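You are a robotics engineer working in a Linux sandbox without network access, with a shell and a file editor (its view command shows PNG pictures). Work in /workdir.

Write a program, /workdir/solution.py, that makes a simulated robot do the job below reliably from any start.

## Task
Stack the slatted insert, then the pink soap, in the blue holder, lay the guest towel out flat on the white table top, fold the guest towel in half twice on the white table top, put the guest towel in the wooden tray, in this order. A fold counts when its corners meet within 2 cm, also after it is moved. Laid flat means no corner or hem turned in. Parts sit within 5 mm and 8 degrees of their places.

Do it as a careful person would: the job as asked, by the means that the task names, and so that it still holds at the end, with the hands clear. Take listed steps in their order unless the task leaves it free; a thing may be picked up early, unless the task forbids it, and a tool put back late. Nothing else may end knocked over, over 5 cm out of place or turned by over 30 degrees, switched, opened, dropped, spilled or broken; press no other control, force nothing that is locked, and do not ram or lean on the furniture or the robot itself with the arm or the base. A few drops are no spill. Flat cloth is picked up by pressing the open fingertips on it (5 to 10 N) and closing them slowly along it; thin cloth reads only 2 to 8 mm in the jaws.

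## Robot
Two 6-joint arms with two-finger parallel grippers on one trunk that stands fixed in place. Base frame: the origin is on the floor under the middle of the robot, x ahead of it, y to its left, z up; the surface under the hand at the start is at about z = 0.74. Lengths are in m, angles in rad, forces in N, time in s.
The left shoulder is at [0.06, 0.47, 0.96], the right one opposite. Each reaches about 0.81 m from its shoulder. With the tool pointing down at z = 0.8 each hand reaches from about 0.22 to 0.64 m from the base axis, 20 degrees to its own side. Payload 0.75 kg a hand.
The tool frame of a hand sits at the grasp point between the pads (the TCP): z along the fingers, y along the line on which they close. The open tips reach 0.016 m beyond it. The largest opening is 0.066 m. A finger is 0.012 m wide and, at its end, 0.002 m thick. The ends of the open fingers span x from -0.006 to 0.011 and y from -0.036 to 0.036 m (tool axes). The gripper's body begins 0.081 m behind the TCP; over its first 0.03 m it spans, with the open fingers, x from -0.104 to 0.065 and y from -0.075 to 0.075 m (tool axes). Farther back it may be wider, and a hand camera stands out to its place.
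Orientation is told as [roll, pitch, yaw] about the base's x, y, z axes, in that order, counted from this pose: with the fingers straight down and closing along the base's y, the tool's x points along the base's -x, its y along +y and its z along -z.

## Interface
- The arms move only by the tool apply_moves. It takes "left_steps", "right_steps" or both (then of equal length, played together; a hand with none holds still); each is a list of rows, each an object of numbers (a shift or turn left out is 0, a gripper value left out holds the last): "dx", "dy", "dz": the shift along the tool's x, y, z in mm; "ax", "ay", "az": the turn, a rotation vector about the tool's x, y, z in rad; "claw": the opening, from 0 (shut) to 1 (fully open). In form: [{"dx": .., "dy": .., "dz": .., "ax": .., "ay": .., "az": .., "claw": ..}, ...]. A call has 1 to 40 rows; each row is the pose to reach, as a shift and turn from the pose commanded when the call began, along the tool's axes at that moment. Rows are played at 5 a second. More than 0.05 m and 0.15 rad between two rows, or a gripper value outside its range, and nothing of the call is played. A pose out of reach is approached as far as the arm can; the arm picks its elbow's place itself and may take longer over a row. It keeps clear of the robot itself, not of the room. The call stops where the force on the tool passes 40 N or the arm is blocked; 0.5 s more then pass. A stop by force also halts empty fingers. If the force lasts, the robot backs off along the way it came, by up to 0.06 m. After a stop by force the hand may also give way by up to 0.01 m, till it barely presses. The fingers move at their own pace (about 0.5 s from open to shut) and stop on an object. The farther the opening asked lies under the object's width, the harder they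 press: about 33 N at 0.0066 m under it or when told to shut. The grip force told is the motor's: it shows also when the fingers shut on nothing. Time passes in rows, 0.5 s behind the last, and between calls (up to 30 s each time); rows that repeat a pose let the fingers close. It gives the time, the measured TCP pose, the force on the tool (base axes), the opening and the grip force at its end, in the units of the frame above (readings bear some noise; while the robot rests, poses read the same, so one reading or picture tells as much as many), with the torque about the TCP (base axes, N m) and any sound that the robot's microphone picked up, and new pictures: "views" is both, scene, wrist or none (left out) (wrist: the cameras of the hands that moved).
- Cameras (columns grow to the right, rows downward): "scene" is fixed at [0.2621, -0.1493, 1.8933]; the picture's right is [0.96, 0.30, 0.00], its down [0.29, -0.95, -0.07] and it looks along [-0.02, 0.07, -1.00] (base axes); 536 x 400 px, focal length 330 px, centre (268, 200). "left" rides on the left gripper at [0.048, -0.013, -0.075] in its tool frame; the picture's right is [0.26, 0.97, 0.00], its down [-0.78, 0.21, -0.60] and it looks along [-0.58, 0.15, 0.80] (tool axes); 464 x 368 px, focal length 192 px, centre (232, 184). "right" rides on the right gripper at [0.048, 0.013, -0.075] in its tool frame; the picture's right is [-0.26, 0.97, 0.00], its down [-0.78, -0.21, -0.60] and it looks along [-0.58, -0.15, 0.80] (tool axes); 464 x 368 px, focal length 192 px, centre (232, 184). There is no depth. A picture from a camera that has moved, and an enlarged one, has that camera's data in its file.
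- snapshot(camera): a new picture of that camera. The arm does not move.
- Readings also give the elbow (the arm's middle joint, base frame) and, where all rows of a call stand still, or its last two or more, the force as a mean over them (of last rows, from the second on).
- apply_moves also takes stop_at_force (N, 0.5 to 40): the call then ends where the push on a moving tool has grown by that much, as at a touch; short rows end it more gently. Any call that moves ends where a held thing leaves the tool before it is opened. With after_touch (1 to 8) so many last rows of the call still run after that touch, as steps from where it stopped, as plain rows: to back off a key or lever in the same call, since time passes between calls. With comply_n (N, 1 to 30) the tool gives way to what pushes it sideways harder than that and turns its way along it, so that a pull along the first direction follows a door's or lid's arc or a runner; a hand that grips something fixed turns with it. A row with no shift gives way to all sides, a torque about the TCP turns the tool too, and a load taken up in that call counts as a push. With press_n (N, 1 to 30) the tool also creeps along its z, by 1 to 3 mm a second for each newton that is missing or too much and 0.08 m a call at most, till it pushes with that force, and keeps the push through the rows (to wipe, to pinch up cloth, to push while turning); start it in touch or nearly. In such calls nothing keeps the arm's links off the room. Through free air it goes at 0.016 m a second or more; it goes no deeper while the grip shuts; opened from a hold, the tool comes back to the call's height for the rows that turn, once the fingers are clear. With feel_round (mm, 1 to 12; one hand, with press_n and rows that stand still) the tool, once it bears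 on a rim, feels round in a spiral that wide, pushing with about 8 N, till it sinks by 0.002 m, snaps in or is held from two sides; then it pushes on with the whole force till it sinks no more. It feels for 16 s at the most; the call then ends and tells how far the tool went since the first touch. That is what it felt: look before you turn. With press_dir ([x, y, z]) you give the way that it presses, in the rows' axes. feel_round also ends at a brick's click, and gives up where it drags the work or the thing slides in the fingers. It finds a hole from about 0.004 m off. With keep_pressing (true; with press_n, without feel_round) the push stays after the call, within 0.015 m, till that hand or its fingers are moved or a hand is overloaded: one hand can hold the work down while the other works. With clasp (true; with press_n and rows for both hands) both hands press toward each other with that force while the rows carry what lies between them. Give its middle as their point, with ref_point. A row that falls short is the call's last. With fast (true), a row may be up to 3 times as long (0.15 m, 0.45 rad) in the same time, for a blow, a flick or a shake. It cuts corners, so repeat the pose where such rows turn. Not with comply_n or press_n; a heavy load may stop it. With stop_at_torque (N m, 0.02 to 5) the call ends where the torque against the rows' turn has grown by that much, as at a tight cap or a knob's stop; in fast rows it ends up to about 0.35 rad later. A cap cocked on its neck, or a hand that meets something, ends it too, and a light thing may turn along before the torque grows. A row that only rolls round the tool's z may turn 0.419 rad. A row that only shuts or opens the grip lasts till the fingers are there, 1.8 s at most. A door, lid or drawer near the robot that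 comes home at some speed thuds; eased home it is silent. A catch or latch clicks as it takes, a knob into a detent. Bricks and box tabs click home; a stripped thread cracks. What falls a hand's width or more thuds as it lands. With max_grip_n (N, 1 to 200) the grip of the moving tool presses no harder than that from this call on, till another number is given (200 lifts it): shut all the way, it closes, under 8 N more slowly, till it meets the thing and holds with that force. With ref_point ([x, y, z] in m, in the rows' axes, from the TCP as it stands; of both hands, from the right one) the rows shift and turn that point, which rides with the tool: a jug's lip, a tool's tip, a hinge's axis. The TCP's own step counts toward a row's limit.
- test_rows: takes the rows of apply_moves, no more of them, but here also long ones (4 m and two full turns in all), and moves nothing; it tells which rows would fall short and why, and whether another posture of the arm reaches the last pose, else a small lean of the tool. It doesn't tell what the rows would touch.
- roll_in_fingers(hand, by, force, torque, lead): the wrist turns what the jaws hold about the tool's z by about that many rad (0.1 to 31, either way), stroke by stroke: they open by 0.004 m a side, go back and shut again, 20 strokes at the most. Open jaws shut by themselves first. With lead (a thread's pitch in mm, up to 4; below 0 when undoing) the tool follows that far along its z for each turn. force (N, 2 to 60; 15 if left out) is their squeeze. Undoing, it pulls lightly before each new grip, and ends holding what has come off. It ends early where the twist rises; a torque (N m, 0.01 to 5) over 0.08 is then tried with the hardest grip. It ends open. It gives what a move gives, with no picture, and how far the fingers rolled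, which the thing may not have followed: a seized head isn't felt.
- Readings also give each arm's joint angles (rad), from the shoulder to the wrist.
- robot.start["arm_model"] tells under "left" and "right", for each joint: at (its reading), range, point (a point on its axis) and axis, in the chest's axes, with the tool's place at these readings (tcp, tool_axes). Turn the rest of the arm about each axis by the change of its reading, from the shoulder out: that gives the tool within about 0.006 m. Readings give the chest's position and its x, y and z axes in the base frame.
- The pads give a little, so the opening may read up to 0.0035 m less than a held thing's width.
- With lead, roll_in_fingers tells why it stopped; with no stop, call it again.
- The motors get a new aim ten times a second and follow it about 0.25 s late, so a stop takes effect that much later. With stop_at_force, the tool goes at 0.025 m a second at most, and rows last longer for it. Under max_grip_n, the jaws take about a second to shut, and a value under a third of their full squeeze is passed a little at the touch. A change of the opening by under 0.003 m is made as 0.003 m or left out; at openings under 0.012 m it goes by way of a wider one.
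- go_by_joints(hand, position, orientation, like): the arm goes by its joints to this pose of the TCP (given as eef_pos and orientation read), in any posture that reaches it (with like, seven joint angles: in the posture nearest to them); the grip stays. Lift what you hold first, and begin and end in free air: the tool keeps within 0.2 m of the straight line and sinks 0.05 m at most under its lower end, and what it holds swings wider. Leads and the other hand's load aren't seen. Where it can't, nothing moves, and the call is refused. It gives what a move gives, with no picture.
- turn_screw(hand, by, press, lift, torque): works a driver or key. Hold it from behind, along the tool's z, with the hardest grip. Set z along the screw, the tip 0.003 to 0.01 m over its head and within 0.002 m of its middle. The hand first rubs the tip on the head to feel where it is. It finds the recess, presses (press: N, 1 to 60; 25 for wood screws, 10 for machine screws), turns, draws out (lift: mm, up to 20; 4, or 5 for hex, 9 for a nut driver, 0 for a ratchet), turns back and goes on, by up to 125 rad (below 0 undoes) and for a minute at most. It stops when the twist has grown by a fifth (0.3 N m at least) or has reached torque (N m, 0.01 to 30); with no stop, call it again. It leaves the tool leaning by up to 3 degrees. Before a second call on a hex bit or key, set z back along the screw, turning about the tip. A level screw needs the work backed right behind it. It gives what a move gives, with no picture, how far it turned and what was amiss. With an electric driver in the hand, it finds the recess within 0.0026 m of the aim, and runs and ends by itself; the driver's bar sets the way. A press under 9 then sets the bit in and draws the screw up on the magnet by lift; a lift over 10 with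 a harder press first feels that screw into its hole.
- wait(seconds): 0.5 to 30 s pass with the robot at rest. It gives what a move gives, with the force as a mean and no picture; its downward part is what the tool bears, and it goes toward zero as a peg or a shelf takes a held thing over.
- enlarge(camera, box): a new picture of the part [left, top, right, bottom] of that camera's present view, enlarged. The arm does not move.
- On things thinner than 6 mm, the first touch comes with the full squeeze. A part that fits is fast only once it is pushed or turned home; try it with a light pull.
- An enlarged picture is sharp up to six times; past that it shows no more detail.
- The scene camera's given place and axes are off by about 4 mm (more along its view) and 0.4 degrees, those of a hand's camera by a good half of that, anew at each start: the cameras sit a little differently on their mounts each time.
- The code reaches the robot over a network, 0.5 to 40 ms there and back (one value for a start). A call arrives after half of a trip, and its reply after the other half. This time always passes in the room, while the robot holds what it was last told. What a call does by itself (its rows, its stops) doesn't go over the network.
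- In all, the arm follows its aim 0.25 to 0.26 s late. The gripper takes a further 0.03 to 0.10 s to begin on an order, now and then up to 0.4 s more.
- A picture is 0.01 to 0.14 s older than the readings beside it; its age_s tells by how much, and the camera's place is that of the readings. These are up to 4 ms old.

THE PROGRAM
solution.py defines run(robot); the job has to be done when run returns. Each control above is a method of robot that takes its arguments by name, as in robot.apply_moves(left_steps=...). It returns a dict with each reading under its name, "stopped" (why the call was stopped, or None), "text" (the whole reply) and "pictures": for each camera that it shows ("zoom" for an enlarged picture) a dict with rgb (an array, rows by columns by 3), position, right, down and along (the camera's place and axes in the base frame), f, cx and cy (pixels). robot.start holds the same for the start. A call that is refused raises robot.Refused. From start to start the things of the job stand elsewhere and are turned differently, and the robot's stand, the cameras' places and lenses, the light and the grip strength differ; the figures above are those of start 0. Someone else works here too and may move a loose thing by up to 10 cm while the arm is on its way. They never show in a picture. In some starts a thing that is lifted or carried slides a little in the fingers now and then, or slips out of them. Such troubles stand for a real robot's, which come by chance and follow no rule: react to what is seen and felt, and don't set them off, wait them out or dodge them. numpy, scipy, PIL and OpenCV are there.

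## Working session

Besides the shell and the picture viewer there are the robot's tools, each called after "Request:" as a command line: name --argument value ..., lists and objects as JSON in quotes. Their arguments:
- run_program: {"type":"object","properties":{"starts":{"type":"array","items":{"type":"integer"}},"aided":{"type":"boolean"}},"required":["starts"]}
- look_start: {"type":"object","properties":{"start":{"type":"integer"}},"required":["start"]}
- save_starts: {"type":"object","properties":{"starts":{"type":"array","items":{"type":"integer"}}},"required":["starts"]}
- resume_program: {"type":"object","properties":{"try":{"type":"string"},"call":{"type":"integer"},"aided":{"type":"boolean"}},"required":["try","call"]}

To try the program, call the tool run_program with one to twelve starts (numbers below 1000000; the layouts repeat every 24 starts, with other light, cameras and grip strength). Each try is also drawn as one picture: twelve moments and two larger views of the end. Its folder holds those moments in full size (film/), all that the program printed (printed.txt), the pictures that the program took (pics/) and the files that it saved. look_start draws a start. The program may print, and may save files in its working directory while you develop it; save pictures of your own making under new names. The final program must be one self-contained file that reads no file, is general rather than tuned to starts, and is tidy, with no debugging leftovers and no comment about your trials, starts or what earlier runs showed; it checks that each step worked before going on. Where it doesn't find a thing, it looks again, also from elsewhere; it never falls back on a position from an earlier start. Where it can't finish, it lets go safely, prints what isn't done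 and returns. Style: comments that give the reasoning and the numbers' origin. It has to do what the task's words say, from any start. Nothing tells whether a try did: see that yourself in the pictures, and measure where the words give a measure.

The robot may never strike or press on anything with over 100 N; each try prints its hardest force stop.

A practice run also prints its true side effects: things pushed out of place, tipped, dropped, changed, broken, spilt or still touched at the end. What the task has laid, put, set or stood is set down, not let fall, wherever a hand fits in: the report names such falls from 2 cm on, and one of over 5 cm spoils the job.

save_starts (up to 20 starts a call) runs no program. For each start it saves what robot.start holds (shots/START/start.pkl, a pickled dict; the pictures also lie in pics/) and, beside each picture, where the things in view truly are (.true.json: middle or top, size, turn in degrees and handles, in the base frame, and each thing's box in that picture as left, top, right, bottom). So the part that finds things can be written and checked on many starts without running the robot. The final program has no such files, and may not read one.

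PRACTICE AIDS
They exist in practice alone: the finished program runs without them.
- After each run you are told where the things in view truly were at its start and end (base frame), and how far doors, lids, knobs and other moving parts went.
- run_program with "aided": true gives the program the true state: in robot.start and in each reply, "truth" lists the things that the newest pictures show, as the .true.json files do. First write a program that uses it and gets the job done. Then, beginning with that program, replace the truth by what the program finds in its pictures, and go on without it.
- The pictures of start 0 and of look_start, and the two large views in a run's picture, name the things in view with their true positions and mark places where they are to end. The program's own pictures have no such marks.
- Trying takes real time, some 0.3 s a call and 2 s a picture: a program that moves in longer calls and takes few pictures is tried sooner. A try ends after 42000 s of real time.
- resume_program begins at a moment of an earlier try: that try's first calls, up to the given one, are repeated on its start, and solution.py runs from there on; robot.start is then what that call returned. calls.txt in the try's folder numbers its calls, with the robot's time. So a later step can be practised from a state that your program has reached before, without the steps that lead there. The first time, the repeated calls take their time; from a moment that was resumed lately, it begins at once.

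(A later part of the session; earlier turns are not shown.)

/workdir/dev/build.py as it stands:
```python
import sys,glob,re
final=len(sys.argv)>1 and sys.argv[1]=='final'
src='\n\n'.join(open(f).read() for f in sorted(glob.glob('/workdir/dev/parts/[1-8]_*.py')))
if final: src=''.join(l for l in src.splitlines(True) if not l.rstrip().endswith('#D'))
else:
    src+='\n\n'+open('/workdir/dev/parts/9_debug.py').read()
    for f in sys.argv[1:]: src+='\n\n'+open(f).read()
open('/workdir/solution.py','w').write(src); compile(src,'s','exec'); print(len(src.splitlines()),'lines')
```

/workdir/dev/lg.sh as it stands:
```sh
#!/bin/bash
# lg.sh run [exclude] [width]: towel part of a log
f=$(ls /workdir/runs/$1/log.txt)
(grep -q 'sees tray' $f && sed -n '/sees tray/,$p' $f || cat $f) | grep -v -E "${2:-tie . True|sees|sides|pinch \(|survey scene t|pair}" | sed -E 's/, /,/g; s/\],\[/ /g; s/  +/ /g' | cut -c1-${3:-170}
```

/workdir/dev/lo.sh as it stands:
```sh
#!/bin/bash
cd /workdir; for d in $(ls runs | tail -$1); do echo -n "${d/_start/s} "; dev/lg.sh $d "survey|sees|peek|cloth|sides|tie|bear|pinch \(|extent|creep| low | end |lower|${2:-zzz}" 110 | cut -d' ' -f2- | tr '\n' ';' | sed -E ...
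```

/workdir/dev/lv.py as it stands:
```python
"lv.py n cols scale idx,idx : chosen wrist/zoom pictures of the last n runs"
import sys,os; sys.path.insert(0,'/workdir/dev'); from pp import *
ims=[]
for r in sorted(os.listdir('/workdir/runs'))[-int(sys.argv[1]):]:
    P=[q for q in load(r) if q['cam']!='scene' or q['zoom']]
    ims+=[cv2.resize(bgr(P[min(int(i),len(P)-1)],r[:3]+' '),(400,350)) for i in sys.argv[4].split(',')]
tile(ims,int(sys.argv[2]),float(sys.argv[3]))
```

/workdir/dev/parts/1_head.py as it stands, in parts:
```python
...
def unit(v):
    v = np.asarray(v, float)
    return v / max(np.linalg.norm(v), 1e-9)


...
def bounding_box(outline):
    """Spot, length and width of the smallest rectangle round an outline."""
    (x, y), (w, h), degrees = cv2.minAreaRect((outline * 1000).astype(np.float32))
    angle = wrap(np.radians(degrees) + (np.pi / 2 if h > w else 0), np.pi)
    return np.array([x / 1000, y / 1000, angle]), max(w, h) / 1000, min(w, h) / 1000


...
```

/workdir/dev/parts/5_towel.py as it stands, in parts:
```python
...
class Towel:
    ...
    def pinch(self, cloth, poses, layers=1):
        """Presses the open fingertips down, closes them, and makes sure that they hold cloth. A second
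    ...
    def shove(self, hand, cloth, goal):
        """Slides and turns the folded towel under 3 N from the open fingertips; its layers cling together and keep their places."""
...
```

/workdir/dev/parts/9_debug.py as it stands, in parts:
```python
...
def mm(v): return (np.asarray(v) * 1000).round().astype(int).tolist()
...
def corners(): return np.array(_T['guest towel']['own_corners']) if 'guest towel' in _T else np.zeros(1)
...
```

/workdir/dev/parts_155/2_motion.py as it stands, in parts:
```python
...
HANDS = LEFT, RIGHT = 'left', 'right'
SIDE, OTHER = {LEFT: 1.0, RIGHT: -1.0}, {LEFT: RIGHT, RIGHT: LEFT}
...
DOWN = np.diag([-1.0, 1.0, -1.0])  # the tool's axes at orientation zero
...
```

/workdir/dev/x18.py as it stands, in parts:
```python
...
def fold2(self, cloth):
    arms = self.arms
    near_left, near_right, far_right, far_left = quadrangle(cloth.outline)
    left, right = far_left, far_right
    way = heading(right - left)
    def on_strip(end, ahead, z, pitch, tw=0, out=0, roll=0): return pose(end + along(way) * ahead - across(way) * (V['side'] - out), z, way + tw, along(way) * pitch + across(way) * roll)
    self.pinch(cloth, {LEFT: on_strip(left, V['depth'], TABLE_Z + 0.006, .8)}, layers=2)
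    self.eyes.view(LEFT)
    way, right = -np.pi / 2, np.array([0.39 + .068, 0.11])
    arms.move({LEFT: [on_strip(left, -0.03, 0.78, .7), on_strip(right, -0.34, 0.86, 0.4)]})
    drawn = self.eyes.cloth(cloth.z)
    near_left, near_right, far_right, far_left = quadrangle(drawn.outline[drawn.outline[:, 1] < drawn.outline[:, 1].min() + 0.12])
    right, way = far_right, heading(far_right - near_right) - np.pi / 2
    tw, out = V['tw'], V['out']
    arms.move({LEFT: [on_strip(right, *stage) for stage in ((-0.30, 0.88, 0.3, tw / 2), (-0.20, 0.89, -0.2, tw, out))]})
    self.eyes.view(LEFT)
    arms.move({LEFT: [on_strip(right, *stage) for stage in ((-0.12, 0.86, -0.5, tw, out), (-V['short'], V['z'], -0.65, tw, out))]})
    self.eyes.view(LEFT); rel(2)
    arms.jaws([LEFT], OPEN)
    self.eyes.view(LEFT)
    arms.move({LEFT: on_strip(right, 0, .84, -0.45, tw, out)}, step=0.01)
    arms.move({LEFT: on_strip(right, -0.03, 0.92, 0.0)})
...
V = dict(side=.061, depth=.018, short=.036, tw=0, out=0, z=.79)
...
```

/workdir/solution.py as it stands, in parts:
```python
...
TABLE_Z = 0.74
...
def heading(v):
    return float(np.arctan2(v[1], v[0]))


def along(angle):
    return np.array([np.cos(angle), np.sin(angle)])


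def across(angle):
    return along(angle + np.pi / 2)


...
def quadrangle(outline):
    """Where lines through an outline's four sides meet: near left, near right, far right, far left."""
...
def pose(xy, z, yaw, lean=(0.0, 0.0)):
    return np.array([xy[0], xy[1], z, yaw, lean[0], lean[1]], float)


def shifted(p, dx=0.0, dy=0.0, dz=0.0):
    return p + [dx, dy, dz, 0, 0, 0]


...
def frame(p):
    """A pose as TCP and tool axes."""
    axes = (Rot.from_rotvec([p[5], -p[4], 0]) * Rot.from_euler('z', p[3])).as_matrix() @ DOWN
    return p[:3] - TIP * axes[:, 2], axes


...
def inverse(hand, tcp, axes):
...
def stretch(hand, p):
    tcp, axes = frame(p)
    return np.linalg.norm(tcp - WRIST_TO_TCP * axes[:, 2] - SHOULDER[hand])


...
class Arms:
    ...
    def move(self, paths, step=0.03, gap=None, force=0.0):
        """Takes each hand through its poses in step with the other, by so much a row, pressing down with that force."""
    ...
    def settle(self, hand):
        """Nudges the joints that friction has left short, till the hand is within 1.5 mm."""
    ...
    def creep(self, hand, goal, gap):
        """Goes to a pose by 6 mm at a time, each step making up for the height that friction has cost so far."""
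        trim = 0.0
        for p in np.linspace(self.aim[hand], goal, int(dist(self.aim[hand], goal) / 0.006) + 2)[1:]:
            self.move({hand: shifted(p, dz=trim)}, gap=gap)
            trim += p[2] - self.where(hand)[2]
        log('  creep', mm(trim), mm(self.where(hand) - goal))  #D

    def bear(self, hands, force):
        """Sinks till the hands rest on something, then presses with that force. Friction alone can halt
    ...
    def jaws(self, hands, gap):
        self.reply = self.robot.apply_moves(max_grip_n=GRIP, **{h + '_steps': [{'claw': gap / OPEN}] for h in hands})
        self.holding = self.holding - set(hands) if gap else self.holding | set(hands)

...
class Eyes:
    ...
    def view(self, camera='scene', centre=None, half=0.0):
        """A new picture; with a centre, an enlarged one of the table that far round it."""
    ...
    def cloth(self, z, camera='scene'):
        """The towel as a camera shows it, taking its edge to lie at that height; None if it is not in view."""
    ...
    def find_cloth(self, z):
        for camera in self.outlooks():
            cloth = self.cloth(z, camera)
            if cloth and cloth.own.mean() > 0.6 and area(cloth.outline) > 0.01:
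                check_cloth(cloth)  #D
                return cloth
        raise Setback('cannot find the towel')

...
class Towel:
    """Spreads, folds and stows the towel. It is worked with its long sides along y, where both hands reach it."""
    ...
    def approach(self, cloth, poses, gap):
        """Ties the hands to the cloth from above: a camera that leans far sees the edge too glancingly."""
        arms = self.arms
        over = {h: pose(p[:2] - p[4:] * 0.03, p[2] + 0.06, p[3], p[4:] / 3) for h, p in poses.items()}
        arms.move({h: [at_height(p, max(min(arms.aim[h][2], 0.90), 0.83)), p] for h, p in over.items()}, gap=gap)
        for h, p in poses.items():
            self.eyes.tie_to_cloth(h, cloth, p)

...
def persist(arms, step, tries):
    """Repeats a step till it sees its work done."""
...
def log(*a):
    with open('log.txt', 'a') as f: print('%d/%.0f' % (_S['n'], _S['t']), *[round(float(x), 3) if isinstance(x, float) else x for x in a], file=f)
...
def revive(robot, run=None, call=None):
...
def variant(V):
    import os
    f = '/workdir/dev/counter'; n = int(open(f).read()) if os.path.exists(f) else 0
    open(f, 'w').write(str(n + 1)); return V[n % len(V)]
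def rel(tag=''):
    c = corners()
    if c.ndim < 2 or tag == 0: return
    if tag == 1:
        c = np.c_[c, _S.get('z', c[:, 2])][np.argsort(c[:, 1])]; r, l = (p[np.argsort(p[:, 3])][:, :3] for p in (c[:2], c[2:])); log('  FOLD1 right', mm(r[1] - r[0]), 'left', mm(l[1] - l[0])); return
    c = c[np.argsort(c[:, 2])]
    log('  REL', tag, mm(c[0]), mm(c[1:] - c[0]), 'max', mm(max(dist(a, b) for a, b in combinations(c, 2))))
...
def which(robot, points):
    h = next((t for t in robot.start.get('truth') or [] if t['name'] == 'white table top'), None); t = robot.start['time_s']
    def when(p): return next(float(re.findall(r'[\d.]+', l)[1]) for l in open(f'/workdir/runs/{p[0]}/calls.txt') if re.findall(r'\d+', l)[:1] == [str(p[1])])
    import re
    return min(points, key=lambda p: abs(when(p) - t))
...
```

Request:
resume_program --try "201_start3" --call 271 --aided true

```text
start 3: the program ran to its end; ended at 408 s after 32 calls; force stops 0; side effects: none; picture: runs/203_start3/film.png
truly, at the start (base frame, m): soap holder middle [0.629, 0.221, 0.748], turned -28.0 degrees; slatted insert middle [0.513, 0.506, 0.748], turned 166.0 degrees; guest soap middle [0.664, 0.379, 0.753], turned 119.0 degrees; guest towel middle [0.306, 0.349, 0.761], its own corners [[0.305, 0.44, 0.743], [0.262, 0.318, 0.743], [0.317, 0.212, 0.743], [0.381, 0.451, 0.743]], 28% lying open; white table top top [0.57, 0.03, 0.74], turned -90.0 degrees; towel tray top [0.564, -0.248, 0.746], turned -107.0 degrees; wooden tray middle [0.564, -0.248, 0.751], turned -107.0 degrees
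truly, at the end (base frame, m): soap holder middle [0.583, 0.459, 0.748], turned -29.0 degrees; slatted insert middle [0.583, 0.46, 0.754], turned 151.0 degrees; guest soap middle [0.582, 0.458, 0.776], turned 151.0 degrees; guest towel middle [0.417, 0.205, 0.755], its own corners [[0.466, 0.095, 0.745], [0.47, 0.15, 0.776], [0.462, 0.096, 0.76], [0.465, 0.099, 0.752]], 27% lying open; white table top top [0.57, 0.03, 0.74], turned -90.0 degrees; towel tray top [0.564, -0.248, 0.746], turned -107.0 degrees
```

Request:
resume_program --try "201_start3" --call 271 --aided true

```text
start 3: the program ran to its end; ended at 410 s after 31 calls; force stops 0; side effects: none; picture: runs/204_start3/film.png
truly, at the start (base frame, m): soap holder middle [0.629, 0.221, 0.748], turned -28.0 degrees; slatted insert middle [0.513, 0.506, 0.748], turned 166.0 degrees; guest soap middle [0.664, 0.379, 0.753], turned 119.0 degrees; guest towel middle [0.306, 0.349, 0.761], its own corners [[0.305, 0.44, 0.743], [0.262, 0.318, 0.743], [0.317, 0.212, 0.743], [0.381, 0.451, 0.743]], 28% lying open; white table top top [0.57, 0.03, 0.74], turned -90.0 degrees; towel tray top [0.564, -0.248, 0.746], turned -107.0 degrees; wooden tray middle [0.564, -0.248, 0.751], turned -107.0 degrees
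truly, at the end (base frame, m): soap holder middle [0.583, 0.459, 0.748], turned -29.0 degrees; slatted insert middle [0.583, 0.46, 0.754], turned 151.0 degrees; guest soap middle [0.582, 0.458, 0.776], turned 151.0 degrees; guest towel middle [0.414, 0.197, 0.752], its own corners [[0.462, 0.092, 0.743], [0.471, 0.104, 0.761], [0.484, 0.096, 0.753], [0.46, 0.096, 0.748]], 28% lying open; white table top top [0.57, 0.03, 0.74], turned -90.0 degrees; towel tray top [0.564, -0.248, 0.746], turned -107.0 degrees
```

```bash
cd /workdir; dev/lo.sh 2; python3 dev/lv.py 2 5 .7 2,4,5,6,-1
```

```text
203s3 VAR side=0.033;F [-2,4,6] [-3,-1,6];gaps [89];Q [[-2,5,8 -25,81,50 -29,67,57]] max 85;Q [[-1,4,7 -4,1,15 4,55,31]] max 55;
204s3 VAR side=0.033,tw=0.8;F [-2,4,6] [-3,-1,6];gaps [81];Q [[-2,5,8 -35,75,48 -36,61,53]] max 83;Q [[-2,4,5 22,4,10 9,12,18]] max 24;
```

View /workdir/m1.png

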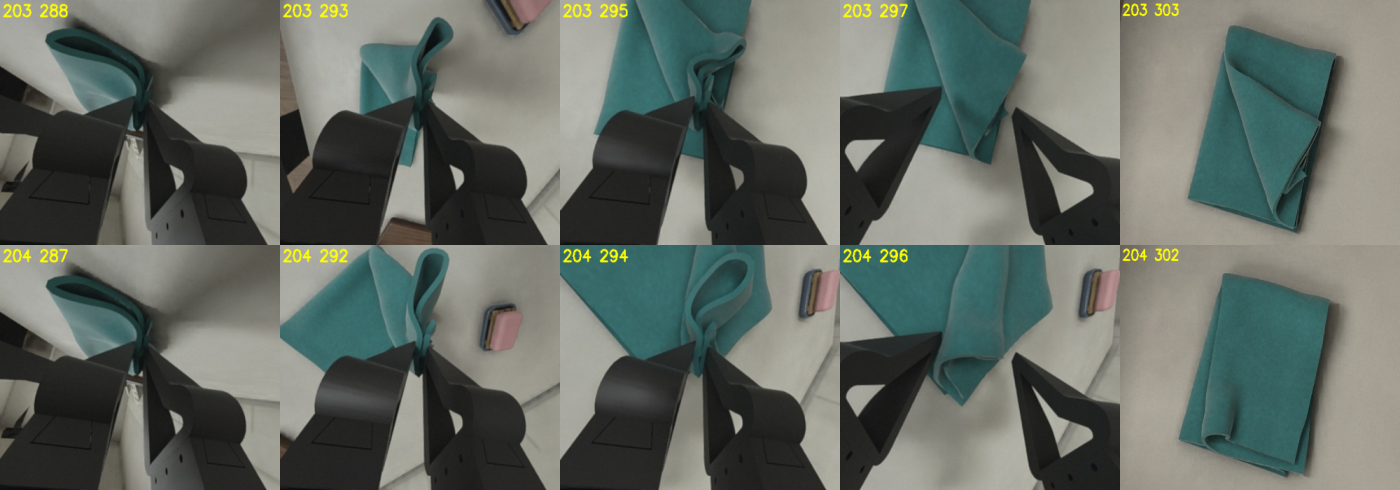

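```bash
cd /workdir; sed -i 's/^VS = .*/VS = [dict(side=.033, tw=1.2, out=-.012)]/' dev/x18.py; python3 dev/build.py dev/x18.py
```

```text
1490 lines
```

Request:
resume_program --try "201_start3" --call 271 --aided true

```text
start 3: the program ran to its end; ended at 412 s after 31 calls; force stops 0; side effects: none; picture: runs/205_start3/film.png
truly, at the start (base frame, m): soap holder middle [0.629, 0.221, 0.748], turned -28.0 degrees; slatted insert middle [0.513, 0.506, 0.748], turned 166.0 degrees; guest soap middle [0.664, 0.379, 0.753], turned 119.0 degrees; guest towel middle [0.306, 0.349, 0.761], its own corners [[0.305, 0.44, 0.743], [0.262, 0.318, 0.743], [0.317, 0.212, 0.743], [0.381, 0.451, 0.743]], 28% lying open; white table top top [0.57, 0.03, 0.74], turned -90.0 degrees; towel tray top [0.564, -0.248, 0.746], turned -107.0 degrees; wooden tray middle [0.564, -0.248, 0.751], turned -107.0 degrees
truly, at the end (base frame, m): soap holder middle [0.583, 0.459, 0.748], turned -29.0 degrees; slatted insert middle [0.583, 0.46, 0.754], turned 151.0 degrees; guest soap middle [0.582, 0.458, 0.776], turned 151.0 degrees; guest towel middle [0.415, 0.203, 0.753], its own corners [[0.466, 0.096, 0.743], [0.471, 0.113, 0.761], [0.48, 0.103, 0.754], [0.465, 0.1, 0.749]], 28% lying open; white table top top [0.57, 0.03, 0.74], turned -90.0 degrees; towel tray top [0.564, -0.248, 0.746], turned -107.0 degrees
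```

Request:
resume_program --try "202_start7" --call 299 --aided true

```text
start 7: the program ran to its end; ended at 470 s after 31 calls; force stops 0; side effects: none; picture: runs/206_start7/film.png
truly, at the start (base frame, m): soap holder middle [0.51, 0.126, 0.748], turned -113.0 degrees; slatted insert middle [0.615, 0.162, 0.748], turned -1.0 degrees; guest soap middle [0.469, 0.008, 0.753], turned 121.0 degrees; guest towel middle [0.325, 0.185, 0.759], its own corners [[0.309, 0.287, 0.743], [0.281, 0.156, 0.743], [0.277, 0.086, 0.769], [0.388, 0.304, 0.743]], 32% lying open; white table top top [0.52, -0.12, 0.74], turned -90.0 degrees; towel tray top [0.466, -0.482, 0.746], turned -93.0 degrees
truly, at the end (base frame, m): soap holder middle [0.57, 0.329, 0.748], turned -135.0 degrees; slatted insert middle [0.571, 0.327, 0.754], turned 45.0 degrees; guest soap middle [0.571, 0.327, 0.776], turned 44.0 degrees; guest towel middle [0.409, 0.218, 0.754], its own corners [[0.442, 0.111, 0.745], [0.464, 0.127, 0.777], [0.47, 0.11, 0.749], [0.456, 0.118, 0.747]], 28% lying open; white table top top [0.52, -0.12, 0.74], turned -90.0 degrees; towel tray top [0.466, -0.482, 0.746], turned -93.0 degrees
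```

Request:
resume_program --try "155_start5" --call 231 --aided true

```text
start 5: the program ran to its end; ended at 392 s after 32 calls; force stops 0; side effects: none; picture: runs/207_start5/film.png
truly, at the start (base frame, m): soap holder middle [0.702, 0.304, 0.748], turned 30.0 degrees; slatted insert middle [0.549, 0.301, 0.748], turned -95.0 degrees; guest soap middle [0.593, 0.037, 0.753], turned -121.0 degrees; guest towel middle [0.312, 0.338, 0.758], its own corners [[0.318, 0.448, 0.743], [0.258, 0.33, 0.743], [0.284, 0.201, 0.743], [0.409, 0.437, 0.744]], 38% lying open; white table top top [0.52, -0.02, 0.74], turned -90.0 degrees; towel tray top [0.496, -0.392, 0.746], turned -65.0 degrees; wooden tray middle [0.496, -0.392, 0.751], turned -65.0 degrees
truly, at the end (base frame, m): soap holder middle [0.594, 0.507, 0.748], turned 31.0 degrees; slatted insert middle [0.593, 0.509, 0.754], turned -149.0 degrees; guest soap middle [0.594, 0.505, 0.776], turned -149.0 degrees; guest towel middle [0.426, 0.216, 0.754], its own corners [[0.506, 0.122, 0.751], [0.489, 0.118, 0.747], [0.48, 0.118, 0.743], [0.478, 0.124, 0.771]], 27% lying open; white table top top [0.52, -0.02, 0.74], turned -90.0 degrees; towel tray top [0.496, -0.392, 0.746], turned -65.0 degrees
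```

```bash
cd /workdir; dev/lo.sh 3; python3 dev/lv.py 3 5 .6 2,4,5,6,-1
```

```text
205s3 VAR side=0.033,tw=1.2,out=-0.012;F [-2,4,6] [-3,-1,6];gaps [81];Q [[-2,5,8 -64,67,36 -59,54,49]] max 93;Q [[-1,4,6 14,7,11 5,17,18]] max 18;
206s7 VAR side=0.033,tw=1.2,out=-0.012;F [12,10,0] [-1,0,8];gaps [84];Q [[14,7,0 -35,71,54 -36,52,58]] max 81;Q [[14,7,2 28,-1,4 22,16,32]] max 28;
207s5 VAR side=0.033,tw=1.2,out=-0.012;F [8,1,3] [1,-8,11];gaps [90];Q [[8,1,3 -39,35,61 -46,35,63]] max 64;Q [[9,0,4 26,4,8 -2,6,28]] max 28;
```

View /workdir/m1.png

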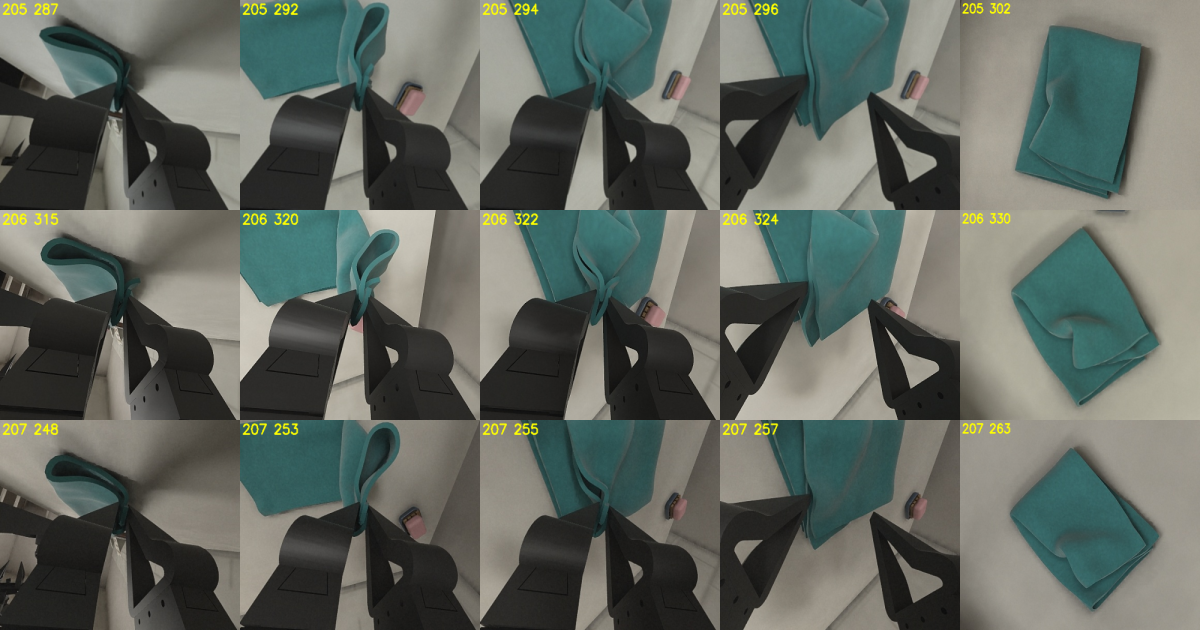

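```bash
cd /workdir; sed -i 's/^VS = .*/VS = [dict(side=.061, depth=.012), dict(side=.047, tw=.5, out=-.008)]/' dev/x18.py; python3 dev/build.py dev/x18.py; echo 0 > dev/counter
```

```text
1490 lines
```

Request:
resume_program --try "201_start3" --call 271 --aided true

```text
start 3: the program ran to its end; ended at 406 s after 31 calls; force stops 0; side effects: none; picture: runs/208_start3/film.png
truly, at the start (base frame, m): soap holder middle [0.629, 0.221, 0.748], turned -28.0 degrees; slatted insert middle [0.513, 0.506, 0.748], turned 166.0 degrees; guest soap middle [0.664, 0.379, 0.753], turned 119.0 degrees; guest towel middle [0.306, 0.349, 0.761], its own corners [[0.305, 0.44, 0.743], [0.262, 0.318, 0.743], [0.317, 0.212, 0.743], [0.381, 0.451, 0.743]], 28% lying open; white table top top [0.57, 0.03, 0.74], turned -90.0 degrees; towel tray top [0.564, -0.248, 0.746], turned -107.0 degrees; wooden tray middle [0.564, -0.248, 0.751], turned -107.0 degrees
truly, at the end (base frame, m): soap holder middle [0.583, 0.459, 0.748], turned -29.0 degrees; slatted insert middle [0.583, 0.46, 0.754], turned 151.0 degrees; guest soap middle [0.582, 0.458, 0.776], turned 151.0 degrees; guest towel middle [0.386, 0.201, 0.753], its own corners [[0.453, 0.099, 0.745], [0.432, 0.106, 0.761], [0.442, 0.103, 0.756], [0.451, 0.104, 0.752]], 26% lying open; white table top top [0.57, 0.03, 0.74], turned -90.0 degrees; towel tray top [0.564, -0.248, 0.746], turned -107.0 degrees
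```

Request:
resume_program --try "201_start3" --call 271 --aided true

```text
start 3: the program ran to its end; ended at 410 s after 32 calls; force stops 0; side effects: none; picture: runs/209_start3/film.png
truly, at the start (base frame, m): soap holder middle [0.629, 0.221, 0.748], turned -28.0 degrees; slatted insert middle [0.513, 0.506, 0.748], turned 166.0 degrees; guest soap middle [0.664, 0.379, 0.753], turned 119.0 degrees; guest towel middle [0.306, 0.349, 0.761], its own corners [[0.305, 0.44, 0.743], [0.262, 0.318, 0.743], [0.317, 0.212, 0.743], [0.381, 0.451, 0.743]], 28% lying open; white table top top [0.57, 0.03, 0.74], turned -90.0 degrees; towel tray top [0.564, -0.248, 0.746], turned -107.0 degrees; wooden tray middle [0.564, -0.248, 0.751], turned -107.0 degrees
truly, at the end (base frame, m): soap holder middle [0.583, 0.459, 0.748], turned -29.0 degrees; slatted insert middle [0.583, 0.46, 0.754], turned 151.0 degrees; guest soap middle [0.582, 0.458, 0.776], turned 151.0 degrees; guest towel middle [0.397, 0.205, 0.753], its own corners [[0.459, 0.111, 0.745], [0.456, 0.109, 0.757], [0.442, 0.093, 0.749], [0.457, 0.115, 0.751]], 27% lying open; white table top top [0.57, 0.03, 0.74], turned -90.0 degrees; towel tray top [0.564, -0.248, 0.746], turned -107.0 degrees
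```

```bash
cd /workdir; dev/lo.sh 2; python3 dev/lv.py 2 5 .7 2,4,5,6,-1; ls -l --time-style=full-iso runs/$(ls runs | tail -1) | awk '{print $7,$9}'
```

```text
208s3 VAR side=0.061,depth=0.012;F [-2,4,6] [-3,-1,6];gaps [115];Q [[-3,4,8 -48,87,45 -34,77,47]] max 99;Q [[-2,5,7 -11,4,11 -21,7,16]] max 22;
209s3 VAR side=0.047,tw=0.5,out=-0.008;F [-2,4,6] [-3,-1,6];gaps [104];Q [[-3,4,8 -45,82,59 -52,71,59]] max 94;Q [[-17,-18,4 -2,4,6 -3,-2,12]] max 27;
 
00:00:00.000000000 calls.txt
15:33:04.325180510 film
00:00:00.000000000 film.png
15:32:47.223895739 log.txt
15:32:47.201585473 pics
15:32:47.209179788 pics.pkl
15:31:22.464200055 printed.txt
15:31:22.203310608 solution.py
15:32:46.977179778 state.pkl
```

View /workdir/m1.png

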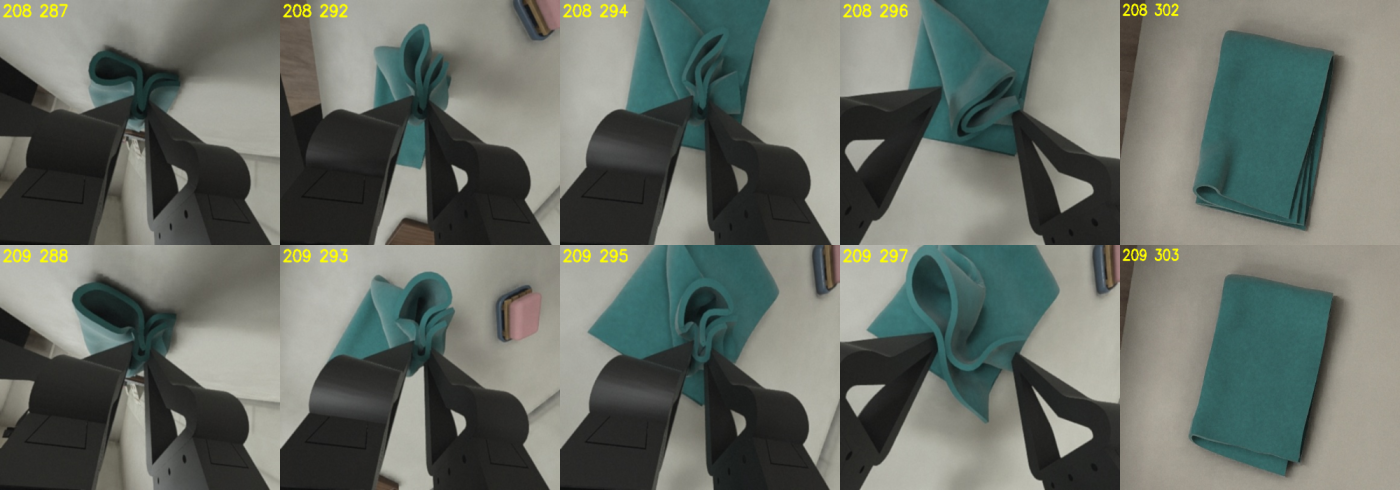

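```bash
cd /workdir; python3 - <<'E'
s=open('dev/x18.py').read()
s=s.replace("(-0.30, 0.88, 0.3, tw / 2), (-0.20, 0.89, -0.2, tw, out)","(-0.30, 0.88, 0.3), (-0.20, 0.89, -0.2, tw * V['early'], out * V['early'])").replace("(-0.12, 0.86, -0.5, tw, out)","(-0.12, 0.86, -0.5, tw * V['early'], out * V['early']), (-0.06, .82, -.6, tw, out)").replace("z=.79)","z=.79, early=0)")
s=s[:s.index('VS = ')]+"VS = [dict(side=.033, tw=.7, out=-.015)]\n"
open('dev/x18.py','w').write(s)
E
python3 dev/build.py dev/x18.py; echo 0 > dev/counter
```

```text
1490 lines
```

Request:
resume_program --try "201_start3" --call 271 --aided true

```text
start 3: the program ran to its end; ended at 410 s after 31 calls; force stops 0; side effects: none; picture: runs/210_start3/film.png
truly, at the start (base frame, m): soap holder middle [0.629, 0.221, 0.748], turned -28.0 degrees; slatted insert middle [0.513, 0.506, 0.748], turned 166.0 degrees; guest soap middle [0.664, 0.379, 0.753], turned 119.0 degrees; guest towel middle [0.306, 0.349, 0.761], its own corners [[0.305, 0.44, 0.743], [0.262, 0.318, 0.743], [0.317, 0.212, 0.743], [0.381, 0.451, 0.743]], 28% lying open; white table top top [0.57, 0.03, 0.74], turned -90.0 degrees; towel tray top [0.564, -0.248, 0.746], turned -107.0 degrees; wooden tray middle [0.564, -0.248, 0.751], turned -107.0 degrees
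truly, at the end (base frame, m): soap holder middle [0.583, 0.459, 0.748], turned -29.0 degrees; slatted insert middle [0.583, 0.46, 0.754], turned 151.0 degrees; guest soap middle [0.582, 0.458, 0.776], turned 151.0 degrees; guest towel middle [0.415, 0.201, 0.754], its own corners [[0.466, 0.095, 0.745], [0.452, 0.102, 0.766], [0.461, 0.094, 0.757], [0.464, 0.099, 0.751]], 26% lying open; white table top top [0.57, 0.03, 0.74], turned -90.0 degrees; towel tray top [0.564, -0.248, 0.746], turned -107.0 degrees
```

Request:
resume_program --try "202_start7" --call 299 --aided true

```text
start 7: the program ran to its end; ended at 468 s after 32 calls; force stops 0; side effects: none; picture: runs/211_start7/film.png
truly, at the start (base frame, m): soap holder middle [0.51, 0.126, 0.748], turned -113.0 degrees; slatted insert middle [0.615, 0.162, 0.748], turned -1.0 degrees; guest soap middle [0.469, 0.008, 0.753], turned 121.0 degrees; guest towel middle [0.325, 0.185, 0.759], its own corners [[0.309, 0.287, 0.743], [0.281, 0.156, 0.743], [0.277, 0.086, 0.769], [0.388, 0.304, 0.743]], 32% lying open; white table top top [0.52, -0.12, 0.74], turned -90.0 degrees; towel tray top [0.466, -0.482, 0.746], turned -93.0 degrees
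truly, at the end (base frame, m): soap holder middle [0.57, 0.329, 0.748], turned -135.0 degrees; slatted insert middle [0.571, 0.327, 0.754], turned 45.0 degrees; guest soap middle [0.571, 0.327, 0.776], turned 44.0 degrees; guest towel middle [0.407, 0.219, 0.755], its own corners [[0.446, 0.112, 0.746], [0.454, 0.121, 0.767], [0.449, 0.104, 0.759], [0.46, 0.119, 0.747]], 26% lying open; white table top top [0.52, -0.12, 0.74], turned -90.0 degrees; towel tray top [0.466, -0.482, 0.746], turned -93.0 degrees
```

Request:
resume_program --try "155_start5" --call 231 --aided true

```text
start 5: the program ran to its end; ended at 388 s after 31 calls; force stops 0; side effects: none; picture: runs/212_start5/film.png
truly, at the start (base frame, m): soap holder middle [0.702, 0.304, 0.748], turned 30.0 degrees; slatted insert middle [0.549, 0.301, 0.748], turned -95.0 degrees; guest soap middle [0.593, 0.037, 0.753], turned -121.0 degrees; guest towel middle [0.312, 0.338, 0.758], its own corners [[0.318, 0.448, 0.743], [0.258, 0.33, 0.743], [0.284, 0.201, 0.743], [0.409, 0.437, 0.744]], 38% lying open; white table top top [0.52, -0.02, 0.74], turned -90.0 degrees; towel tray top [0.496, -0.392, 0.746], turned -65.0 degrees; wooden tray middle [0.496, -0.392, 0.751], turned -65.0 degrees
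truly, at the end (base frame, m): soap holder middle [0.594, 0.507, 0.748], turned 31.0 degrees; slatted insert middle [0.593, 0.509, 0.754], turned -149.0 degrees; guest soap middle [0.594, 0.505, 0.776], turned -149.0 degrees; guest towel middle [0.425, 0.208, 0.754], its own corners [[0.484, 0.107, 0.77], [0.49, 0.11, 0.746], [0.482, 0.11, 0.743], [0.467, 0.116, 0.776]], 26% lying open; white table top top [0.52, -0.02, 0.74], turned -90.0 degrees; towel tray top [0.496, -0.392, 0.746], turned -65.0 degrees
```

```bash
cd /workdir; dev/lo.sh 3; python3 dev/lv.py 3 4 .6 4,5,6,-1
```

```text
210s3 VAR side=0.033,tw=0.7,out=-0.015;F [-2,4,6] [-3,-1,6];gaps [85];Q [[-2,5,8 -51,74,51 -53,60,55]] max 90;Q [[-2,4,6 -5,-1,12 -14,7,21]] max 16;
211s7 VAR side=0.033,tw=0.7,out=-0.015;F [12,10,0] [-1,0,8];gaps [84];Q [[13,7,0 -29,76,59 -35,58,63]] max 81;Q [[14,7,1 3,-8,13 8,9,21]] max 19;
212s5 VAR side=0.033,tw=0.7,out=-0.015;F [8,1,3] [1,-8,11];gaps [90];Q [[8,0,3 -39,39,60 -46,44,62]] max 70;Q [[8,0,3 2,-3,27 -15,6,33]] max 24;
```

View /workdir/m1.png

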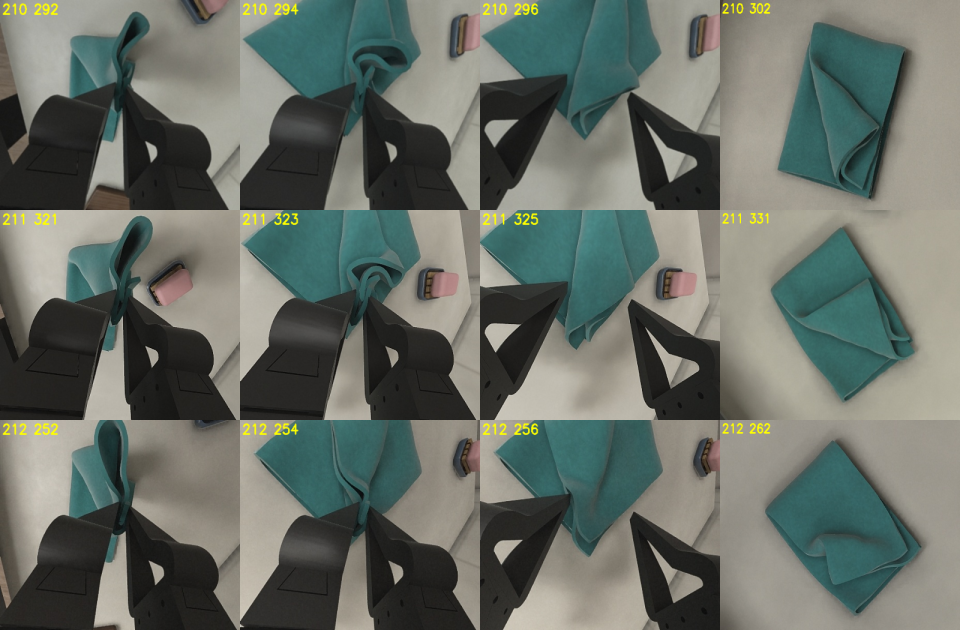

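```bash
cd /workdir; cat > dev/x19.py <<'E'
PTS = [('201_start3', 271), ('202_start7', 299), ('155_start10', 234), ('155_start5', 231), ('155_start9', 616)]
def fold2(self, cloth):
    arms, gap, H = self.arms, V['gap'], LEFT
    near_left, near_right, far_right, far_left = quadrangle(cloth.outline)
    left, right = far_left, far_right
    way = heading(right - left)
    def nipping(xy, z, gap, lean=0.9):
        half = gap / 2 + 0.002
        return pose(xy + along(way) * half * np.cos(lean), z + half * np.sin(lean), way + np.pi / 2, along(way) * lean)
    hem = left - across(way) * V['side']
    before = nipping(hem - along(way) * 0.025, TABLE_Z + 0.005, gap)
    self.approach(cloth, {H: before}, gap)
    arms.move({H: shifted(before, dz=0.025)}, step=0.015)
    arms.move({H: before}, step=0.006)
    arms.settle(H); arms.bear([H], 0.5)
    table = TABLE_Z + 0.005 + arms.aim[H][2] - before[2]
    inside = hem + along(way) * V['depth']
    arms.creep(H, nipping(inside, table, gap), gap)
    self.eyes.view(H)
    for narrower in (0.038, 0.026, 0.016):
        arms.move({H: nipping(inside, table + 0.002, narrower)}, step=0.003, gap=narrower)
    arms.jaws([H], 0.0)
    self.eyes.view(H); log('  nip', arms.gap(H) * 1000); rel(1)
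    def on_strip(end, ahead, z, pitch): return pose(end + along(way) * ahead - across(way) * V['side'], z, way + np.pi / 2, along(way) * pitch)
    way, right = -np.pi / 2, np.array([0.38 + .068, 0.13])
    arms.move({LEFT: [on_strip(left, -0.02, 0.78, .9), on_strip(right, -0.34, 0.86, 0.6)]})
    drawn = self.eyes.cloth(cloth.z)
    near_left, near_right, far_right, far_left = quadrangle(drawn.outline[drawn.outline[:, 1] < drawn.outline[:, 1].min() + 0.12])
    right, way = far_right, heading(far_right - near_right) - np.pi / 2
    arms.move({LEFT: [on_strip(right, *stage) for stage in ((-0.30, 0.88, 0.3), (-0.20, 0.89, -0.4))]})
    self.eyes.view(LEFT)
    arms.move({LEFT: [on_strip(right, *stage) for stage in ((-0.11, 0.86, -0.8), (-V['short'], V['z'], -0.9))]})
    self.eyes.view(LEFT); rel(2)
    arms.jaws([LEFT], .03)
    arms.move({LEFT: on_strip(right, 0.02, .80, -0.7)}, step=0.01)
    arms.move({LEFT: on_strip(right, 0.02, 0.90, 0.0)})
Towel.fold_across = fold2
def lies_folded(c, n): return True
V = dict(side=.061, depth=.022, short=.025, z=.78, gap=.05)
def run(robot):
    arms, eyes, towel, stack = revive(robot, *which(robot, PTS)); towel.attempts = 0
    v = variant(VS); V.update(v); log('VAR', v)
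    persist(arms, towel.step, 1); c = eyes.find_cloth(.752); rel(towel.folds)
VS = [dict()]
E
python3 dev/build.py dev/x19.py; python3 - <<'E'
from solution import *
for yaw in (0,-np.pi):
  for y,z,l in ((.33,.76,.9),(.2,.76,.9),(.47,.86,.6),(.33,.89,-.4),(.155,.78,-.9)):
    p=pose([.39,y],z,yaw,[0,-l]); print(yaw,y,inverse(LEFT,*frame(p)),round(stretch(LEFT,p),3))
E
```

```text
1503 lines
0 0.33 [ 0.088  0.606  2.155 -1.21   0.986  1.111] 0.338
0 0.2 [-0.297  0.625  2.101 -1.515  0.848  1.03 ] 0.351
0 0.47 [ 0.354  0.235  2.064 -0.618  1.155  0.7  ] 0.36
0 0.33 [-0.596  0.266  1.81   0.34   1.314 -0.725] 0.419
0 0.155 [-0.972  1.209  0.69   0.506  1.996 -0.945] 0.588
-3.141592653589793 0.33 [ 0.088  0.606  2.155 -1.21   0.986 -2.03 ] 0.338
-3.141592653589793 0.2 [-0.297  0.625  2.101 -1.515  0.848 -2.112] 0.351
-3.141592653589793 0.47 [ 0.354  0.235  2.064 -0.618  1.155 -2.442] 0.36
-3.141592653589793 0.33 [-0.596  0.266  1.81   0.34   1.314  2.417] 0.419
-3.141592653589793 0.155 [-0.972  1.209  0.69   0.506  1.996  2.197] 0.588
```

Request:
resume_program --try "201_start3" --call 271 --aided true

```text
start 3: the program ran to its end; ended at 402 s after 27 calls; force stops 1, the hardest at 41 N; side effects: none; picture: runs/213_start3/film.png
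truly, at the start (base frame, m): soap holder middle [0.629, 0.221, 0.748], turned -28.0 degrees; slatted insert middle [0.513, 0.506, 0.748], turned 166.0 degrees; guest soap middle [0.664, 0.379, 0.753], turned 119.0 degrees; guest towel middle [0.306, 0.349, 0.761], its own corners [[0.305, 0.44, 0.743], [0.262, 0.318, 0.743], [0.317, 0.212, 0.743], [0.381, 0.451, 0.743]], 28% lying open; white table top top [0.57, 0.03, 0.74], turned -90.0 degrees; towel tray top [0.564, -0.248, 0.746], turned -107.0 degrees; wooden tray middle [0.564, -0.248, 0.751], turned -107.0 degrees
truly, at the end (base frame, m): soap holder middle [0.583, 0.459, 0.748], turned -29.0 degrees; slatted insert middle [0.583, 0.46, 0.754], turned 151.0 degrees; guest soap middle [0.582, 0.458, 0.776], turned 151.0 degrees; guest towel middle [0.385, 0.126, 0.746], its own corners [[0.459, -0.071, 0.745], [0.449, 0.325, 0.743], [0.446, 0.324, 0.749], [0.457, -0.067, 0.751]], 53% lying open; white table top top [0.57, 0.03, 0.74], turned -90.0 degrees; towel tray top [0.564, -0.248, 0.746], turned -107.0 degrees
Setback: the move stopped: stopped in row 1 (left hand): the force on the tool passed its limit at 41 N (the readings are from after the stop); the commanded pose is now the measured one
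```

Request:
resume_program --try "202_start7" --call 299 --aided true

```text
start 7: the program ran to its end; ended at 458 s after 26 calls; force stops 1, the hardest at 40 N; side effects: none; picture: runs/214_start7/film.png
truly, at the start (base frame, m): soap holder middle [0.51, 0.126, 0.748], turned -113.0 degrees; slatted insert middle [0.615, 0.162, 0.748], turned -1.0 degrees; guest soap middle [0.469, 0.008, 0.753], turned 121.0 degrees; guest towel middle [0.325, 0.185, 0.759], its own corners [[0.309, 0.287, 0.743], [0.281, 0.156, 0.743], [0.277, 0.086, 0.769], [0.388, 0.304, 0.743]], 32% lying open; white table top top [0.52, -0.12, 0.74], turned -90.0 degrees; towel tray top [0.466, -0.482, 0.746], turned -93.0 degrees
truly, at the end (base frame, m): soap holder middle [0.57, 0.329, 0.748], turned -135.0 degrees; slatted insert middle [0.571, 0.327, 0.754], turned 45.0 degrees; guest soap middle [0.571, 0.327, 0.776], turned 44.0 degrees; guest towel middle [0.357, 0.001, 0.746], its own corners [[0.42, -0.197, 0.746], [0.419, 0.196, 0.745], [0.42, 0.197, 0.751], [0.432, -0.187, 0.746]], 50% lying open; white table top top [0.52, -0.12, 0.74], turned -90.0 degrees; towel tray top [0.466, -0.482, 0.746], turned -93.0 degrees
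Setback: the move stopped: stopped in row 2 (left hand): the force on the tool passed its limit at 40 N (the readings are from after the stop); the commanded pose is now the measured one
```

```bash
cd /workdir; dev/lo.sh 2; python3 dev/lv.py 2 5 .7 2,3,5,6,-1
```

```text
213s3 VAR ;F [-2,4,6] [-3,-1,6];!! stopped in row 1 (left hand)=the force on the tool passed its limit at 41 N (the readings are;SETBACK the move stopped=stopped in row 1 (left hand)=the force on the tool passed its limit at 41 N;F [-2,4,6] [-3,-1,6];
214s7 VAR ;F [12,10,0] [-1,0,8];!! stopped in row 2 (left hand)=the force on the tool passed its limit at 40 N (the readings are;SETBACK the move stopped=stopped in row 2 (left hand)=the force on the tool passed its limit at 40 N;F [12,10,0] [1,1,6];
```

View /workdir/m1.png

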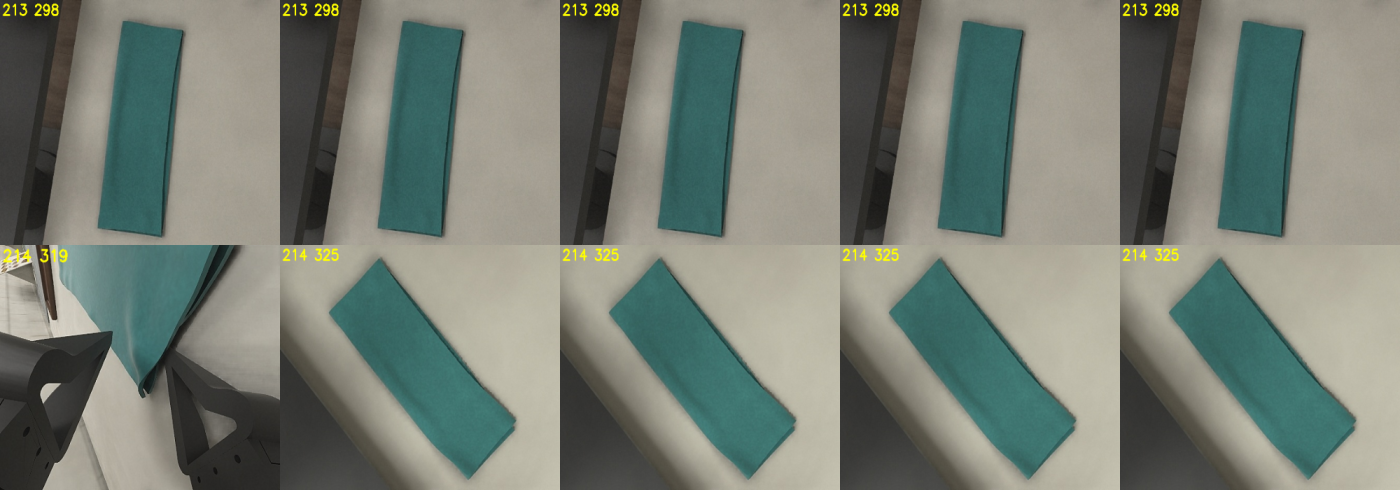

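```bash
cd /workdir; for r in 213_start3 214_start7; do grep -E "tie|bear|creep|!!" runs/$r/log.txt | sed -E 's/ +/ /g; s/stopped in.*one//' | cut -c1-200; done
```

```text
277/380 tie l True [6, -1, 2, -9, 7, -19] rest [1, 10] 82
284/388 bear 2.0 [762] [16.6]
293/394 !! left  [] [ 0.386 0.281 0.756 0.043 0.039 -0.899] [ 0.402 0.309 0.763 0.104 0.115 -0.898]
305/438 tie l True [0, -4, 3, -20, 0, 1] rest [1, 2] 62
309/443 bear 2.0 [761] [11.9]
318/450 creep -2 [16, 15, 0, 47, 45, 3]
320/450 !! left  [] [ 0.365 0.151 0.758 0.008 0.007 -0.9 ] [ 0.374 0.153 0.76 0.035 0.029 -0.903]
```

```bash
cd /workdir; cat > dev/x20.py <<'E'
PTS = [('201_start3', 271), ('202_start7', 299), ('155_start10', 234), ('155_start5', 231), ('155_start9', 616)]
def rolled(p, angle):
    axes = Rot.from_euler('y', angle).as_matrix() @ frame(p)[1]
    lean = unit(axes[:2, 2]) * np.arccos(np.clip(-axes[2, 2], -1, 1))
    upright = Rot.from_rotvec([-lean[1], lean[0], 0]).as_matrix() @ axes @ DOWN
    return pose(p, p[2], heading(upright[:, 0]), lean)
def ends(cloth):
    q = quadrangle(cloth.outline); return {LEFT: q[0], RIGHT: q[1]}, {LEFT: q[3], RIGHT: q[2]}
def fold2(self, cloth):
    arms = self.arms
    if abs(bounding_box(cloth.outline)[0][2]) > .5:
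        self.facing = -np.pi / 2
        self.shove(LEFT, cloth, np.array([.44, .03, 0.05]))
        cloth = self.eyes.find_cloth(cloth.z); log('NOTE turned', mm(bounding_box(cloth.outline)[0]), mm(corners()))
    near, far = ends(cloth)
    def on(h, end, ahead, z, roll=0): return rolled(pose(end[h] + [ahead, -SIDE[h] * V['depth']], z, -SIDE[h] * np.pi / 2, [0, -SIDE[h] * V['lean']]), roll)
    self.pinch(cloth, {h: on(h, near, V['side'], TABLE_Z + .006) for h in HANDS}, layers=2)
    for h in HANDS: self.eyes.view(h)
    arms.move({h: [on(h, near, .02, .80), on(h, near, .02, .87, .1)] for h in HANDS})
    drawn = self.eyes.cloth(cloth.z); o = drawn.outline
    far = ends(drawn._replace(outline=o[o[:, 0] > o[:, 0].max() - .12]))[1]; log('  far', mm(list(far.values())), mm(corners()))
    arms.move({h: [on(h, far, *s) for s in ((-.22, .875, .2), (-.14, .85, .4), (-V['short'], V['z'], V['roll']))] for h in HANDS}, step=.02)
    for h in HANDS: self.eyes.view(h)
    rel(2)
    arms.jaws(HANDS, .05)
    for h in HANDS: self.eyes.view(h)
    arms.move({h: [on(h, far, 0, V['z'] + .005, .2), on(h, far, 0, .84, 0)] for h in HANDS}, step=0.012)
Towel.fold_across = fold2
def lies_folded(c, n): return True
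V = dict(side=.031, depth=.018, short=.055, z=.775, roll=.5, lean=.65)
def run(robot):
    arms, eyes, towel, stack = revive(robot, *which(robot, PTS)); towel.attempts = 0
    v = variant(VS); V.update(v); log('VAR', v)
    persist(arms, towel.step, 1); c = eyes.find_cloth(.752); rel(2)
VS = [dict()]
E
python3 dev/build.py dev/x20.py
```

```text
1494 lines
```

Request:
resume_program --try "201_start3" --call 271 --aided true

```text
start 3: the program ran to its end; ended at 406 s after 28 calls; force stops 0; side effects: none; picture: runs/215_start3/film.png
truly, at the start (base frame, m): soap holder middle [0.629, 0.221, 0.748], turned -28.0 degrees; slatted insert middle [0.513, 0.506, 0.748], turned 166.0 degrees; guest soap middle [0.664, 0.379, 0.753], turned 119.0 degrees; guest towel middle [0.306, 0.349, 0.761], its own corners [[0.305, 0.44, 0.743], [0.262, 0.318, 0.743], [0.317, 0.212, 0.743], [0.381, 0.451, 0.743]], 28% lying open; white table top top [0.57, 0.03, 0.74], turned -90.0 degrees; towel tray top [0.564, -0.248, 0.746], turned -107.0 degrees; wooden tray middle [0.564, -0.248, 0.751], turned -107.0 degrees
truly, at the end (base frame, m): soap holder middle [0.583, 0.459, 0.748], turned -29.0 degrees; slatted insert middle [0.583, 0.46, 0.754], turned 151.0 degrees; guest soap middle [0.582, 0.458, 0.776], turned 151.0 degrees; guest towel middle [0.413, 0.015, 0.75], its own corners [[0.559, -0.07, 0.745], [0.269, 0.135, 0.743], [0.27, 0.132, 0.749], [0.558, -0.07, 0.753]], 41% lying open; white table top top [0.57, 0.03, 0.74], turned -90.0 degrees; towel tray top [0.564, -0.248, 0.746], turned -107.0 degrees
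Setback: the towel is not where it was
```

```bash
cd /workdir; dev/lg.sh $(ls runs | tail -1) 'cloth|sides'; python3 dev/lv.py 1 5 .7 2,3,5,6,7,8,9,10,11,-1
```

```text
273/376 VAR {}
275/376 FOLD1 right [-2,4,6] left [-3,-1,6]
277/380 tie l True [1,1,2,-7,4,2] rest [0,1] 84
284/386 bear 2.0 [749] [10.9]
291/397 NOTE turned [409,4,-191] [[559,-70,745 269,135,743 270,132,749 558,-70,753]]
293/401 tie l True [1,2,0,-2,-4,3] rest [0,1] 61
294/401 SETBACK the towel is not where it was
299/406 REL 2 [269,135,743] [[290,-205,2 1,-3,6 289,-205,10]] max 355
```

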